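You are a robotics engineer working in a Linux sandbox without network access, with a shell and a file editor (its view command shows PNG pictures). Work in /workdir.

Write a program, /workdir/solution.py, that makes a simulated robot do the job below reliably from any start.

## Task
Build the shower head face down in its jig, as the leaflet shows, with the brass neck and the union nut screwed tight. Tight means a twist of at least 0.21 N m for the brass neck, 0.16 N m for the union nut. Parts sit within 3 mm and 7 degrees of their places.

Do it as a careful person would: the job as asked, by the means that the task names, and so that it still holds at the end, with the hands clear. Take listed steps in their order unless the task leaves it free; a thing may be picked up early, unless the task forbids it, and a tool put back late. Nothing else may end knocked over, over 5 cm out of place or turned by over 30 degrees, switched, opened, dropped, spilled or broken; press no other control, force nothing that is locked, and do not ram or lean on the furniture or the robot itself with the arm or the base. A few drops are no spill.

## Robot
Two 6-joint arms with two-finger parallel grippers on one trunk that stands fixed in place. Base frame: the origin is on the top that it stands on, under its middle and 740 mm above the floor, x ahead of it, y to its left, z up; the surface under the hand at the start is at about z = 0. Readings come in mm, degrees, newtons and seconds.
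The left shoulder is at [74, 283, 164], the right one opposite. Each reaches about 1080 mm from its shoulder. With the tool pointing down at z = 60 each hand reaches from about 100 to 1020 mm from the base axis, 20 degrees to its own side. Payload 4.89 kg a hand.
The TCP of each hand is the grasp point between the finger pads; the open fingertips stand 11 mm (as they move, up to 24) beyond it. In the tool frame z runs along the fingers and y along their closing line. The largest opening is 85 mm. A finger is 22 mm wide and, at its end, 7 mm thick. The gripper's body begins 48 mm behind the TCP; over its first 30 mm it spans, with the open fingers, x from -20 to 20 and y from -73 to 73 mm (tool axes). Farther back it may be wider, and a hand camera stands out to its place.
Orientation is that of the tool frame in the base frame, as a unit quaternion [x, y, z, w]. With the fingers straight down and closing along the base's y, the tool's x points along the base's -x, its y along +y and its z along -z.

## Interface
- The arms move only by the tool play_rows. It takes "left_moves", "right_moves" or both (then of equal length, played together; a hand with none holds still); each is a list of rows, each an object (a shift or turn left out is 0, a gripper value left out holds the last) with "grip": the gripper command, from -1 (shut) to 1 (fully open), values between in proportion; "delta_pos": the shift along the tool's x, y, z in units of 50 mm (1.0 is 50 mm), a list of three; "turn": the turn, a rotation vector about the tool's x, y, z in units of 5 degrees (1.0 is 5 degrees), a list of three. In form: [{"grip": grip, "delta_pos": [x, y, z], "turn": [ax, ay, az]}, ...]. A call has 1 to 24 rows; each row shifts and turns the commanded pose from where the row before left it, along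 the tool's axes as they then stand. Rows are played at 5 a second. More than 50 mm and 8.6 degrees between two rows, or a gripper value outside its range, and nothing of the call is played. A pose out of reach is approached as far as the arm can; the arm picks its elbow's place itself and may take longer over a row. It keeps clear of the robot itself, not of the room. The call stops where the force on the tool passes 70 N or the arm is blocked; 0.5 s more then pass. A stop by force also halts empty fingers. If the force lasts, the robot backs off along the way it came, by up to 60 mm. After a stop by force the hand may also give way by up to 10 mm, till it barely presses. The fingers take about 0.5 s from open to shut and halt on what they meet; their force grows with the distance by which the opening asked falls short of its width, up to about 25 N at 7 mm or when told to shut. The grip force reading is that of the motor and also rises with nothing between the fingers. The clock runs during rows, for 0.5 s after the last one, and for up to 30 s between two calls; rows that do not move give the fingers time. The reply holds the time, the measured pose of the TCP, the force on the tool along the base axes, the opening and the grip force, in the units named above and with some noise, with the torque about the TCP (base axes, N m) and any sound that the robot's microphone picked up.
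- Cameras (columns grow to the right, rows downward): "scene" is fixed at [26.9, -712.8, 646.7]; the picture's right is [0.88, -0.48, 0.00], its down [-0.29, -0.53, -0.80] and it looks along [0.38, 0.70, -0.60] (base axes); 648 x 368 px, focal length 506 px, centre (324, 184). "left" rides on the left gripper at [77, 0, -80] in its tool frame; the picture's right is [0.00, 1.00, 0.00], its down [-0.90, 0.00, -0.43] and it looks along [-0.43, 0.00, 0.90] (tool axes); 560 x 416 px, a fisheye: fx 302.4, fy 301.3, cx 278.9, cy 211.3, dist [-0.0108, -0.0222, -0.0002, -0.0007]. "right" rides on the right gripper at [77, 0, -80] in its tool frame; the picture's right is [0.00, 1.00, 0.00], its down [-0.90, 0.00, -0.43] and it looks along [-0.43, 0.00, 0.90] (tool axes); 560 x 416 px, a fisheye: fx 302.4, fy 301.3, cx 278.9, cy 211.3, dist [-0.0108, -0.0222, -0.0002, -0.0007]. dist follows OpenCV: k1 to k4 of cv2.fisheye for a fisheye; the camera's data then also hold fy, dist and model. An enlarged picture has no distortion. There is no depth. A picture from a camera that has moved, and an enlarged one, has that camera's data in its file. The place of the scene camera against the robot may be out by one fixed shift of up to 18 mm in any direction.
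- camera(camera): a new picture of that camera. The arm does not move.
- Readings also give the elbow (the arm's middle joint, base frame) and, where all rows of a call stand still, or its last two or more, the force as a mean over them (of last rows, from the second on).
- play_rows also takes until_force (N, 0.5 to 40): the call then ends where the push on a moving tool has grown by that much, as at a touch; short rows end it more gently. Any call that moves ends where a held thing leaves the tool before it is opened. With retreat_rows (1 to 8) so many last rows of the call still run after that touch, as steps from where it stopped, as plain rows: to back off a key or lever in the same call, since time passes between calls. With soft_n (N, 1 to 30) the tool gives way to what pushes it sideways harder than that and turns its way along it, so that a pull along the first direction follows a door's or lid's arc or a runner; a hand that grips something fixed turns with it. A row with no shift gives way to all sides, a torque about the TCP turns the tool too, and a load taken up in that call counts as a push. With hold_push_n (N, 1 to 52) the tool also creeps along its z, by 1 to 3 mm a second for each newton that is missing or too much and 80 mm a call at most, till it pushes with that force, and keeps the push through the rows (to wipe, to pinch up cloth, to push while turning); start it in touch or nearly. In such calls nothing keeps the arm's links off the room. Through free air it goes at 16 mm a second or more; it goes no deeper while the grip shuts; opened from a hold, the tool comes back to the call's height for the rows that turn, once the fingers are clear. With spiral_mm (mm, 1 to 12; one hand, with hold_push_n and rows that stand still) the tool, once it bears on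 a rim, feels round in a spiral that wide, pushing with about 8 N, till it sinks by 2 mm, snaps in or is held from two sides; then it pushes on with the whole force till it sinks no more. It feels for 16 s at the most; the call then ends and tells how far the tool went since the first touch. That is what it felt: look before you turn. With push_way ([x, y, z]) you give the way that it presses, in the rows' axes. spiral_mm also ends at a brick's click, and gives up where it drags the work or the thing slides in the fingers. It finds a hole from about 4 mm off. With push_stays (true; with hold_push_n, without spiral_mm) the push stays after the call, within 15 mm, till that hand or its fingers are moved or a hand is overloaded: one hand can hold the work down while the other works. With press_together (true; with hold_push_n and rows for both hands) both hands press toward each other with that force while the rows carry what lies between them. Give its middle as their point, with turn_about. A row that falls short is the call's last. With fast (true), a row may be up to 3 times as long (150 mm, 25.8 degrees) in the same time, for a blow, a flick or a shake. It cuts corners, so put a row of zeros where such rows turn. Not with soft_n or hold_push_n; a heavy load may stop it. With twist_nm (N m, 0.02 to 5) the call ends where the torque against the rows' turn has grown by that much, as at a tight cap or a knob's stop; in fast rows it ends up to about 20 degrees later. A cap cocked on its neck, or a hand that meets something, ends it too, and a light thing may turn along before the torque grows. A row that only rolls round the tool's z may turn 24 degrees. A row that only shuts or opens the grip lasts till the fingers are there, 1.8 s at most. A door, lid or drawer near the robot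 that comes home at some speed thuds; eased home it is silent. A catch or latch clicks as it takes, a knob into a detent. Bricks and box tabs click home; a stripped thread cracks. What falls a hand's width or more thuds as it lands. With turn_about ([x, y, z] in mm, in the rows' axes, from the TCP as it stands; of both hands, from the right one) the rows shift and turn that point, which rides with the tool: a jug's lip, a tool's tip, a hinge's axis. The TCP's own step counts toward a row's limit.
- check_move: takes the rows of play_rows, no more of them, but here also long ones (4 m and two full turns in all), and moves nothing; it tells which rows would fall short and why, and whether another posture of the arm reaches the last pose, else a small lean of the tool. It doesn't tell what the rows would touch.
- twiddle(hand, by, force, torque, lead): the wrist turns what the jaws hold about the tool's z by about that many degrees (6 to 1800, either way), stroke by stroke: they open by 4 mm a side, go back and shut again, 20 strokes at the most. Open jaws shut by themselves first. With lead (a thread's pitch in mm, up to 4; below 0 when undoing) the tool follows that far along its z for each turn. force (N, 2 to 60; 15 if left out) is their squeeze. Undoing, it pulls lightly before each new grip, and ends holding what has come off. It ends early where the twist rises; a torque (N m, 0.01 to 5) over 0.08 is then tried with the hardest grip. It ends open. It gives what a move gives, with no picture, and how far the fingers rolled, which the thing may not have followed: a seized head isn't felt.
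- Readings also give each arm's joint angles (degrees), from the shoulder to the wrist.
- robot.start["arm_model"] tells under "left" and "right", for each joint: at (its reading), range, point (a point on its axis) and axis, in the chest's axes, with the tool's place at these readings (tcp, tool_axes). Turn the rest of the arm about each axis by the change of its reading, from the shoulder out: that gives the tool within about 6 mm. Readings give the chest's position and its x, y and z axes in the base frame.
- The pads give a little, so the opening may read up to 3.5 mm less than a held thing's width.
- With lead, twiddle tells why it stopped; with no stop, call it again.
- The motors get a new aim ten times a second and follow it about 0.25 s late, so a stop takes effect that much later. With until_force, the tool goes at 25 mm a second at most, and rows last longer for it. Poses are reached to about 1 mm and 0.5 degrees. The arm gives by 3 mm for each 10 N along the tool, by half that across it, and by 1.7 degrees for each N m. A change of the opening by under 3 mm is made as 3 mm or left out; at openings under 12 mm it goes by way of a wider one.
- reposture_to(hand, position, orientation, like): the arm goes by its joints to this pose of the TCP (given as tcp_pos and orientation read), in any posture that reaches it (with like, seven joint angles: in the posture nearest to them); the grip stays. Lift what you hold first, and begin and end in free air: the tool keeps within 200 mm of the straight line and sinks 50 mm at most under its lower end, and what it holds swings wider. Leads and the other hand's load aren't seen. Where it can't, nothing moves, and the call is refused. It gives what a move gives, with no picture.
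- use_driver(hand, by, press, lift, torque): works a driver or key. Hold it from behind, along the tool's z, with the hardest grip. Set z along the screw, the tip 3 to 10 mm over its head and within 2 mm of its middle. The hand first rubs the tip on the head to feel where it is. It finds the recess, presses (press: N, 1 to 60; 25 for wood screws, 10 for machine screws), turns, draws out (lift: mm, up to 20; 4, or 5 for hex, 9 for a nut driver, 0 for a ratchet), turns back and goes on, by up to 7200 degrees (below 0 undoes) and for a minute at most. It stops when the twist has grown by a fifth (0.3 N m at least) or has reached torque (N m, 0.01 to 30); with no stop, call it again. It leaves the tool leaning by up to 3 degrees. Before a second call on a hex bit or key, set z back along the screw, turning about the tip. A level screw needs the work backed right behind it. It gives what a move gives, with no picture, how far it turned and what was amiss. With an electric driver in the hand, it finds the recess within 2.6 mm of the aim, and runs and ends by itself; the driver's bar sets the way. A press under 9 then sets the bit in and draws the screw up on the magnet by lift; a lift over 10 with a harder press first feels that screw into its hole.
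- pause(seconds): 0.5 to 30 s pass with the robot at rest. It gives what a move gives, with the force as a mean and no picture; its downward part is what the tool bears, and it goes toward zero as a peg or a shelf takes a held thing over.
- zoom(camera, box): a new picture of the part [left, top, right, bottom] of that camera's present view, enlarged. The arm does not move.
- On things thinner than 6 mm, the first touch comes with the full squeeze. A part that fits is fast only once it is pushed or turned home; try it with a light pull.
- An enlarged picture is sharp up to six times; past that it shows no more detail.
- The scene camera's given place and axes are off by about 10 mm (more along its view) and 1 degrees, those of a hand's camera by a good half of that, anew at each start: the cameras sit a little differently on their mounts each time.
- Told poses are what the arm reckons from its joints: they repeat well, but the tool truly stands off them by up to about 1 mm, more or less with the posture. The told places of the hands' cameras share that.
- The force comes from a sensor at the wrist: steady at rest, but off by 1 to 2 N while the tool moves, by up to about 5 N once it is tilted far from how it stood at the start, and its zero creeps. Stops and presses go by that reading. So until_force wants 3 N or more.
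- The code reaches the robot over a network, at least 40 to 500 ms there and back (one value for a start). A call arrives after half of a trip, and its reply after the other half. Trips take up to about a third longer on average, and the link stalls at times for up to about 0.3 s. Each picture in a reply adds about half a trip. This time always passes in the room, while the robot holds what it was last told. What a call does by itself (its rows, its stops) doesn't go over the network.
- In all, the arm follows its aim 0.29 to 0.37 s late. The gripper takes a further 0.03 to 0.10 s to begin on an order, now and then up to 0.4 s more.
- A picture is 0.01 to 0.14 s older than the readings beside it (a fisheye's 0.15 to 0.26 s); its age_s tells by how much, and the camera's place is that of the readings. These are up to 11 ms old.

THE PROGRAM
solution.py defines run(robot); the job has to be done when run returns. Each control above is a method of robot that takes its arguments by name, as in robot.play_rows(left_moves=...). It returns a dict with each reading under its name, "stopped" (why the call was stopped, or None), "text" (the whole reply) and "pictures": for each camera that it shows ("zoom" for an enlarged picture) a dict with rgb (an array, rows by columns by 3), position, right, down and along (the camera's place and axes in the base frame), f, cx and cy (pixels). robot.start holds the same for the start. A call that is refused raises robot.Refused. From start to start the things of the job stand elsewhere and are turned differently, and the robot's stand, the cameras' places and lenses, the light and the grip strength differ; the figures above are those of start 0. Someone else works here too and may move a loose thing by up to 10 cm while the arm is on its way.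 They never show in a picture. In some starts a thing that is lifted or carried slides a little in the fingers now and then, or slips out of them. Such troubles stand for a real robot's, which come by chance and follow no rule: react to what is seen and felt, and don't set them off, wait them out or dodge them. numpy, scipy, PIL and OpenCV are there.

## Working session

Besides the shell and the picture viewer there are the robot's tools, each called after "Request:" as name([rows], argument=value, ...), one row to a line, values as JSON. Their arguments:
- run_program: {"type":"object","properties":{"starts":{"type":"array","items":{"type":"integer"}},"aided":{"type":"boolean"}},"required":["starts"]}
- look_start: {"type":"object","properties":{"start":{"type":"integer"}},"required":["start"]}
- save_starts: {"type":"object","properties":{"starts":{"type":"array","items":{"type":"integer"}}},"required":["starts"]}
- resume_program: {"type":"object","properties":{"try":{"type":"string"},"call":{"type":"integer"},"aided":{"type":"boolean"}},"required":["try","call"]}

Start 0 reads:
t: 0.0
left_tcp_pos: [674.2, 346.1, 249.0]
left_orientation: [0.001, 1.0, 0.001, -0.001]
left_contact_force: [0.0, 0.0, 0.0]
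left_moment: [0.0, 0.0, 0.0]
left_width: 85.3
left_grip_force: 0.0
left_joint angles: [-5.6, 16.5, 0.0, 85.3, 101.7, 90.1, -5.7]
left_elbow: [180.8, 425.1, 571.9]
right_tcp_pos: [567.2, -176.5, 245.9]
right_orientation: [0.0, 1.0, 0.0, -0.001]
right_contact_force: [0.0, 0.0, 0.0]
right_moment: [0.0, 0.0, 0.0]
right_width: 85.3
right_grip_force: 0.0
right_joint angles: [11.9, 9.0, 0.0, 95.1, 104.1, 90.0, 11.8]
right_elbow: [124.0, -399.1, 584.0]
chest position: [0.0, 0.0, 163.9]
chest axes: [[1.0, -0.0002, 0.0], [0.0002, 1.0, 0.0], [0.0, 0.0, 1.0]]
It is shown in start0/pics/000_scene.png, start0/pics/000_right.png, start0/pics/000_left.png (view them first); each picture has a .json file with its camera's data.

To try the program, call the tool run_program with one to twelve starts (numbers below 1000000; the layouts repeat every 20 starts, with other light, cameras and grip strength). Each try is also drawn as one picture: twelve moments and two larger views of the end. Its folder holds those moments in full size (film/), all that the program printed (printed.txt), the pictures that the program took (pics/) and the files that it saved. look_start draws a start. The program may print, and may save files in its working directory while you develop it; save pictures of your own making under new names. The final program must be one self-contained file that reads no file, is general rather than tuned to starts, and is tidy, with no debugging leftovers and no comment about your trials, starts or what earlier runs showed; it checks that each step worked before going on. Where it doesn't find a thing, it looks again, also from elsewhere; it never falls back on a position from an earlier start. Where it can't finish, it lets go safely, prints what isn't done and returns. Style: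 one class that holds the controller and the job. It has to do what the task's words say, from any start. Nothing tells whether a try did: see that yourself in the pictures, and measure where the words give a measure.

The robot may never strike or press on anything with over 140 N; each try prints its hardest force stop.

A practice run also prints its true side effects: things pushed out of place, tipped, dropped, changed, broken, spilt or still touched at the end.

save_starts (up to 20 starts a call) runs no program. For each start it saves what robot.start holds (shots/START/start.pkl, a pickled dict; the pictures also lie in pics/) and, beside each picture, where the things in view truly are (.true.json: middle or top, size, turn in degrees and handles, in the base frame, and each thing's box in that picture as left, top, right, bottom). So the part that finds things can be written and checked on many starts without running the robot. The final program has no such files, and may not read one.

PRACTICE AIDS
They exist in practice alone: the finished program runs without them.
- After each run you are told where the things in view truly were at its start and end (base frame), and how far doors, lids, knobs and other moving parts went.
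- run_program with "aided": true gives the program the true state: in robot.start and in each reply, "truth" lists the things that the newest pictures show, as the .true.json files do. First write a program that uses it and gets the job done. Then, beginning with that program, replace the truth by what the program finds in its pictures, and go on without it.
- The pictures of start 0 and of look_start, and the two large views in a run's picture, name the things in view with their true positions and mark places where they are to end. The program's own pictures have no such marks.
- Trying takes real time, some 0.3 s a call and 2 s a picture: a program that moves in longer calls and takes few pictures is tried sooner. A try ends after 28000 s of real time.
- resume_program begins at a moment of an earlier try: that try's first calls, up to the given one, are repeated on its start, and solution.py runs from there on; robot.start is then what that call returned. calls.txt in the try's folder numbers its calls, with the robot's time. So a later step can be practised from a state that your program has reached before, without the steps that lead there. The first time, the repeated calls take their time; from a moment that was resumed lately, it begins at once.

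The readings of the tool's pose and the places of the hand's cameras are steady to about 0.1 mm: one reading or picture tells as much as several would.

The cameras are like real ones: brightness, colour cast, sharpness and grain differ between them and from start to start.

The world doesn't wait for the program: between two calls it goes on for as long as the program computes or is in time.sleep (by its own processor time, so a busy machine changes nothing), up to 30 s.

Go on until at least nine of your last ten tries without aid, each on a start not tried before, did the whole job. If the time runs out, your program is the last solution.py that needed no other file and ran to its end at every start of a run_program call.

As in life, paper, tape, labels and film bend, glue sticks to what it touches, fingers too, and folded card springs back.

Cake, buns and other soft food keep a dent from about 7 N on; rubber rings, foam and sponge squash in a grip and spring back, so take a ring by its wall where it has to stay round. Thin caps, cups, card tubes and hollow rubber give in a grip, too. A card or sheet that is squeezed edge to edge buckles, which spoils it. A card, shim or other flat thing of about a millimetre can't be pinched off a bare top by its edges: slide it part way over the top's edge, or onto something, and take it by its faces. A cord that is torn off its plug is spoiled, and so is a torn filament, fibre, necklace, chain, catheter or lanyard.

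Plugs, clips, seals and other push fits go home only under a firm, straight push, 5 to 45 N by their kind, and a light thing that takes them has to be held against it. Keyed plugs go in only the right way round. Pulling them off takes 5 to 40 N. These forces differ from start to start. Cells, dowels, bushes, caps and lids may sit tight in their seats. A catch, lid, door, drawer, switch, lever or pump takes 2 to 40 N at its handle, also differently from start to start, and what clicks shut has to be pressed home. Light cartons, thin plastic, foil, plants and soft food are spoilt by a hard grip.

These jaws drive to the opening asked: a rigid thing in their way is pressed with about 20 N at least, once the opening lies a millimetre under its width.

```bash
cd /workdir; ls -laR . | head -50; cat start0/pics/*.json; nproc; free -g; python3 -c "import cv2, numpy, scipy; print(cv2.__version__, numpy.__version__, scipy.__version__)"; pip list 2>/dev/null
```

```text
.:
total 16
drwxr-xr-x  4 agent agent 4096 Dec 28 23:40 .
drwxr-xr-x 22 root  root  4096 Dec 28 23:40 ..
drwxr-xr-x  2 agent agent 4096 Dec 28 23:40 pics
drwxr-xr-x  3 agent agent 4096 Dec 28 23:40 start0

./pics:
total 8
drwxr-xr-x 2 agent agent 4096 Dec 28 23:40 .
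drwxr-xr-x 4 agent agent 4096 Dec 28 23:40 ..

./start0:
total 12
drwxr-xr-x 3 agent agent 4096 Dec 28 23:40 .
drwxr-xr-x 4 agent agent 4096 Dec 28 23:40 ..
drwxr-xr-x 2 agent agent 4096 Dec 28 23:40 pics

./start0/pics:
total 980
drwxr-xr-x 2 agent agent   4096 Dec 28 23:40 .
drwxr-xr-x 3 agent agent   4096 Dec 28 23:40 ..
-rw-r--r-- 1 agent agent    270 Jan  1  1970 000_left.json
-rw-r--r-- 1 agent agent 320489 Jan  1  1970 000_left.png
-rw-r--r-- 1 agent agent    271 Jan  1  1970 000_right.json
-rw-r--r-- 1 agent agent 325307 Jan  1  1970 000_right.png
-rw-r--r-- 1 agent agent    194 Jan  1  1970 000_scene.json
-rw-r--r-- 1 agent agent 328279 Jan  1  1970 000_scene.png
{"position": [597.8, 345.7, 328.5], "right": [-0.0003, 1.0, 0.001], "down": [0.9037, -0.0002, 0.4282], "along": [0.4282, 0.001, -0.9037], "f": 302.4, "cx": 278.9, "cy": 211.3, "fy": 301.3, "dist": [-0.0108, -0.0222, -0.0002, -0.0007], "model": "fisheye", "age_s": 0.178}{"position": [490.5, -177.4, 326.5], "right": [-0.0013, 1.0, 0.0005], "down": [0.9032, 0.0009, 0.4292], "along": [0.4292, 0.001, -0.9032], "f": 302.4, "cx": 278.9, "cy": 211.3, "fy": 301.3, "dist": [-0.0108, -0.0222, -0.0002, -0.0007], "model": "fisheye", "age_s": 0.196}{"position": [26.9, -712.8, 646.7], "right": [0.8769, -0.4807, 0.0], "down": [-0.2892, -0.5275, -0.7989], "along": [0.384, 0.7005, -0.6015], "f": 505.5, "cx": 324.0, "cy": 184.0, "age_s": 0.128}2
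               total        used        free      shared  buff/cache   available
Mem:               3           0           3           0           0           3
Swap:              0           0           0
4.12.0 2.3.5 1.16.1
```

View /workdir/start0/pics/000_scene.png

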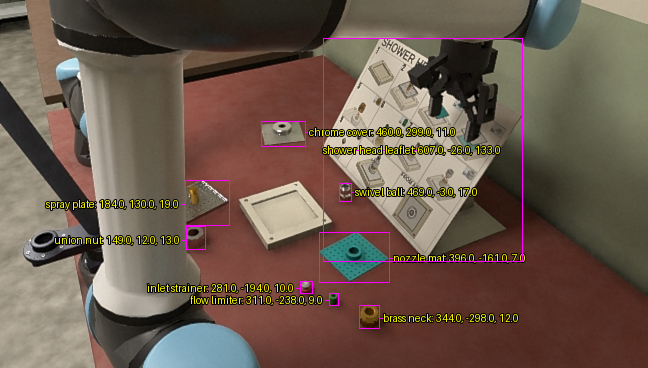

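View /workdir/start0/pics/000_right.png

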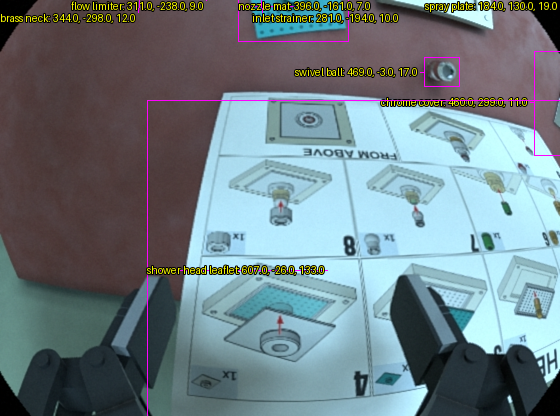

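View /workdir/start0/pics/000_left.png

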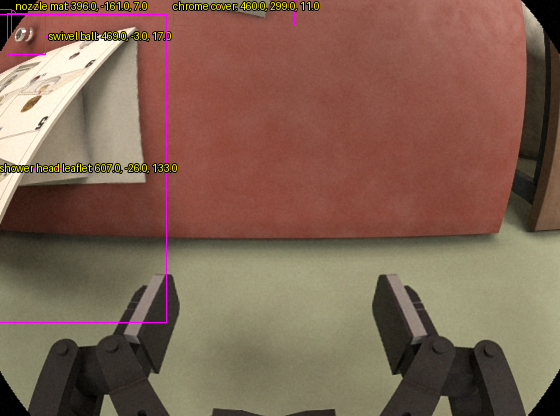

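Request:
save_starts(starts=[0,1,2,3,4,5,6,7,8,9,10,11,12,13,14,15,16,17,18,19])

```text
shots/0: start.pkl, pics/000_scene.true.json, pics/000_right.true.json, pics/000_left.true.json
shots/1: start.pkl, pics/000_scene.true.json, pics/000_right.true.json, pics/000_left.true.json
shots/2: start.pkl, pics/000_scene.true.json, pics/000_right.true.json, pics/000_left.true.json
shots/3: start.pkl, pics/000_scene.true.json, pics/000_right.true.json, pics/000_left.true.json
shots/4: start.pkl, pics/000_scene.true.json, pics/000_right.true.json, pics/000_left.true.json
shots/5: start.pkl, pics/000_scene.true.json, pics/000_right.true.json, pics/000_left.true.json
shots/6: start.pkl, pics/000_scene.true.json, pics/000_right.true.json, pics/000_left.true.json
shots/7: start.pkl, pics/000_scene.true.json, pics/000_right.true.json, pics/000_left.true.json
shots/8: start.pkl, pics/000_scene.true.json, pics/000_right.true.json, pics/000_left.true.json
shots/9: start.pkl, pics/000_scene.true.json, pics/000_right.true.json, pics/000_left.true.json
shots/10: start.pkl, pics/000_scene.true.json, pics/000_right.true.json, pics/000_left.true.json
shots/11: start.pkl, pics/000_scene.true.json, pics/000_right.true.json, pics/000_left.true.json
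shots/12: start.pkl, pics/000_scene.true.json, pics/000_right.true.json, pics/000_left.true.json
shots/13: start.pkl, pics/000_scene.true.json, pics/000_right.true.json, pics/000_left.true.json
shots/14: start.pkl, pics/000_scene.true.json, pics/000_right.true.json, pics/000_left.true.json
shots/15: start.pkl, pics/000_scene.true.json, pics/000_right.true.json, pics/000_left.true.json
shots/16: start.pkl, pics/000_scene.true.json, pics/000_right.true.json, pics/000_left.true.json
shots/17: start.pkl, pics/000_scene.true.json, pics/000_right.true.json, pics/000_left.true.json
shots/18: start.pkl, pics/000_scene.true.json, pics/000_right.true.json, pics/000_left.true.json
shots/19: start.pkl, pics/000_scene.true.json, pics/000_right.true.json, pics/000_left.true.json
```

Request:
look_start(start=1)

```text
t: 0.0
left_tcp_pos: [639.8, 336.8, 249.1]
left_orientation: [-0.001, 1.0, -0.001, -0.001]
left_contact_force: [0.0, 0.0, 0.0]
left_moment: [0.0, 0.0, 0.0]
left_width: 85.1
left_grip_force: 0.0
left_joint angles: [-5.1, 12.0, 0.0, 91.0, 103.0, 89.9, -5.0]
left_elbow: [148.8, 420.9, 580.2]
right_tcp_pos: [599.5, -180.1, 264.4]
right_orientation: [0.0, 1.0, 0.0, 0.0]
right_contact_force: [0.0, 0.0, 0.0]
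right_moment: [0.0, 0.0, 0.0]
right_width: 85.1
right_grip_force: 0.0
right_joint angles: [10.9, 12.2, 0.0, 88.5, 100.7, 90.0, 10.8]
right_elbow: [146.9, -396.2, 579.0]
chest position: [0.0, -0.1, 164.0]
chest axes: [[1.0, -0.0002, 0.0], [0.0002, 1.0, 0.0], [0.0, 0.0, 1.0]]
pictures: runs/002_start1/pics/000_scene.png, runs/002_start1/pics/000_right.png, runs/002_start1/pics/000_left.png
```

```bash
cd /workdir; ls shots/0 shots/0/pics; cat shots/0/pics/000_scene.true.json; echo; python3 -c "
import pickle
d=pickle.load(open('shots/0/start.pkl','rb'))
for k,v in d.items():
    if k=='pictures':
        for c,p in v.items(): print(c,{a:(b if a!='rgb' else b.shape) for a,b in p.items()})
    else: print(k,v)
"
```

```text
shots/0:
pics
start.pkl

shots/0/pics:
000_left.json
000_left.png
000_left.true.json
000_right.json
000_right.png
000_right.true.json
000_scene.json
000_scene.png
000_scene.true.json
{"time_s": 0.0, "things": [{"name": "spray plate", "centre": [184.0, 130.0, 19.0], "size": [100.0, 100.0, 38.0], "yaw": 105.0, "tilt": 0, "foot_top_z": [0.0, 39.0], "box": [185, 180, 229, 225]}, {"name": "nozzle mat", "centre": [396.0, -161.0, 7.0], "size": [91.0, 91.0, 14.0], "yaw": 99.0, "tilt": 0, "foot_top_z": [0.0, 14.0], "box": [319, 232, 389, 282]}, {"name": "chrome cover", "centre": [460.0, 299.0, 11.0], "size": [100.0, 100.0, 22.0], "yaw": 74.0, "tilt": 0, "foot_top_z": [0.0, 22.0], "box": [261, 121, 305, 146]}, {"name": "flow limiter", "centre": [311.0, -238.0, 9.0], "size": [14.0, 14.0, 17.0], "yaw": 122.0, "tilt": 0, "foot_top_z": [0.0, 17.0], "box": [329, 293, 338, 305]}, {"name": "swivel ball", "centre": [469.0, -3.0, 17.0], "size": [25.0, 25.0, 33.0], "yaw": 51.0, "tilt": 0, "foot_top_z": [0.0, 33.0], "box": [339, 183, 351, 201]}, {"name": "inlet strainer", "centre":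 [281.0, -194.0, 10.0], "size": [20.0, 20.0, 20.0], "yaw": -147.0, "tilt": 0, "foot_top_z": [0.0, 20.0], "box": [300, 281, 312, 293]}, {"name": "brass neck", "centre": [344.0, -298.0, 12.0], "size": [32.0, 32.0, 23.0], "yaw": 4.0, "tilt": 0, "foot_top_z": [0.0, 23.0], "box": [359, 305, 379, 328]}, {"name": "union nut", "centre": [149.0, 12.0, 13.0], "size": [38.0, 38.0, 25.0], "yaw": 142.0, "tilt": 0, "foot_top_z": [0.0, 25.0], "box": [186, 226, 205, 249]}, {"name": "shower head leaflet", "centre": [607.0, -26.0, 133.0], "size": [420.0, 193.0, 265.0], "yaw": -91.0, "tilt": 0, "foot_top_z": [0.0, 265.0], "box": [323, 38, 522, 261]}]}
stopped None
text t: 0.0
left_tcp_pos: [674.2, 346.1, 249.0]
left_orientation: [0.001, 1.0, 0.001, -0.001]
left_contact_force: [0.0, 0.0, 0.0]
left_moment: [0.0, 0.0, 0.0]
left_width: 85.3
left_grip_force: 0.0
left_joint angles: [-5.6, 16.5, 0.0, 85.3, 101.7, 90.1, -5.7]
left_elbow: [180.8, 425.1, 571.9]
right_tcp_pos: [567.2, -176.5, 245.9]
right_orientation: [0.0, 1.0, 0.0, -0.001]
right_contact_force: [0.0, 0.0, 0.0]
right_moment: [0.0, 0.0, 0.0]
right_width: 85.3
right_grip_force: 0.0
right_joint angles: [11.9, 9.0, 0.0, 95.1, 104.1, 90.0, 11.8]
right_elbow: [124.0, -399.1, 584.0]
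chest position: [0.0, 0.0, 163.9]
chest axes: [[1.0, -0.0002, 0.0], [0.0002, 1.0, 0.0], [0.0, 0.0, 1.0]]
t 0.0
left_tcp_pos [674.2, 346.1, 249.0]
left_orientation [0.001, 1.0, 0.001, -0.001]
left_contact_force [0.0, 0.0, 0.0]
left_moment [0.0, 0.0, 0.0]
left_width 85.3
left_grip_force 0.0
left_joint angles [-5.6, 16.5, 0.0, 85.3, 101.7, 90.1, -5.7]
left_elbow [180.8, 425.1, 571.9]
right_tcp_pos [567.2, -176.5, 245.9]
right_orientation [0.0, 1.0, 0.0, -0.001]
right_contact_force [0.0, 0.0, 0.0]
right_moment [0.0, 0.0, 0.0]
right_width 85.3
right_grip_force 0.0
right_joint angles [11.9, 9.0, 0.0, 95.1, 104.1, 90.0, 11.8]
right_elbow [124.0, -399.1, 584.0]
chest position [0.0, 0.0, 163.9]
chest axes [[1.0, -0.0002, 0.0], [0.0002, 1.0, 0.0], [0.0, 0.0, 1.0]]
scene {'position': array([  26.9, -712.8,  646.7]), 'right': array([ 0.8769, -0.4807,  0.    ]), 'down': array([-0.2892, -0.5275, -0.7989]), 'along': array([ 0.384 ,  0.7005, -0.6015]), 'f': 505.5, 'cx': 324.0, 'cy': 184.0, 'age_s': 0.128, 'rgb': (368, 648, 3)}
right {'position': array([ 490.5, -177.4,  326.5]), 'right': array([-1.3e-03,  1.0e+00,  5.0e-04]), 'down': array([9.032e-01, 9.000e-04, 4.292e-01]), 'along': array([ 0.4292,  0.001 , -0.9032]), 'f': 302.4, 'cx': 278.9, 'cy': 211.3, 'fy': 301.3, 'dist': array([-0.0108, -0.0222, -0.0002, -0.0007]), 'model': 'fisheye', 'age_s': 0.196, 'rgb': (416, 560, 3)}
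left {'position': array([597.8, 345.7, 328.5]), 'right': array([-3.e-04,  1.e+00,  1.e-03]), 'down': array([ 9.037e-01, -2.000e-04,  4.282e-01]), 'along': array([ 0.4282,  0.001 , -0.9037]), 'f': 302.4, 'cx': 278.9, 'cy': 211.3, 'fy': 301.3, 'dist': array([-0.0108, -0.0222, -0.0002, -0.0007]), 'model': 'fisheye', 'age_s': 0.178, 'rgb': (416, 560, 3)}
arm_model {'left': {'at': [-5.64, 16.5, 0.0, 85.34, 101.75, 90.07, -5.69], 'range': [[-170.0, 170.0], [-95.0, 112.0], [0.0, 0.0], [2.0, 164.0], [-66.0, 273.0], [-170.0, 170.0], [-175.0, 175.0]], 'point': [[60.0, 420.0, 0.0], [73.5, 282.7, 0.0], [73.5, 282.7, 0.0], [180.8, 424.9, 407.5], [562.6, 462.6, 327.1], [575.1, 336.2, 327.1], [674.4, 346.1, 227.0]], 'axis': [[0.0, 0.0, -1.0], [-0.0982, 0.9952, 0.0], [0.0, 0.0, 0.0], [-0.0982, 0.9952, 0.0], [0.0982, -0.9952, 0.0], [0.9952, 0.0982, -0.0016], [0.0017, -0.0011, 1.0]], 'slides': [False, False, False, False, False, False, False], 'tcp': [674.2, 346.3, 84.9], 'tool_axes': [[-1.0, 0.0009, 0.0017], [0.0009, 1.0, 0.0011], [-0.0017, 0.0011, -1.0]]}, 'right': {'at': [11.86, 9.03, 0.0, 95.1, 104.07, 89.96, 11.85], 'range': [[-170.0, 170.0], [-95.0, 112.0], [0.0, 0.0], [2.0, 164.0], [-66.0, 273.0], [-170.0, 170.0], [-175.0, 175.0]], 'point': [[60.0, -420.0, 0.0], [31.6, -284.9, 0.0], [31.6, -284.9, 0.0], [123.8, -399.4, 419.8], [495.8, -321.3, 324.1], [469.7, -197.0, 324.1], [567.5, -176.4, 224.0]], 'axis': [[0.0, 0.0, 1.0], [-0.2056, 0.9786, 0.0], [0.0, 0.0, 0.0], [-0.2056, 0.9786, 0.0], [0.2056, -0.9786, 0.0], [-0.9786, -0.2056, 0.0009], [-0.0011, 0.0006, -1.0]], 'slides': [False, False, False, False, False, False, False], 'tcp': [567.3, -176.3, 82.0], 'tool_axes': [[-1.0, -0.0003, 0.0011], [-0.0003, 1.0, 0.0006], [-0.0011, 0.0006, -1.0]]}}
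```

```bash
cd /workdir; mkdir -p tmp; python3 -c "
import pickle,numpy as np,cv2
for g in range(2):
    ims=[]
    for s in range(g*10,g*10+10):
        d=pickle.load(open(f'shots/{s}/start.pkl','rb'))
        im=d['pictures']['scene']['rgb'][:,:,::-1].copy()
        cv2.putText(im,str(s),(5,25),0,0.9,(0,255,255),2)
        ims.append(im)
    ims+= [np.zeros_like(ims[0])]*2
    cv2.imwrite(f'tmp/sc{g}.png',np.vstack([np.hstack(ims[i*3:i*3+3]) for i in range(4)]))
"
```

```text
(no output)
```

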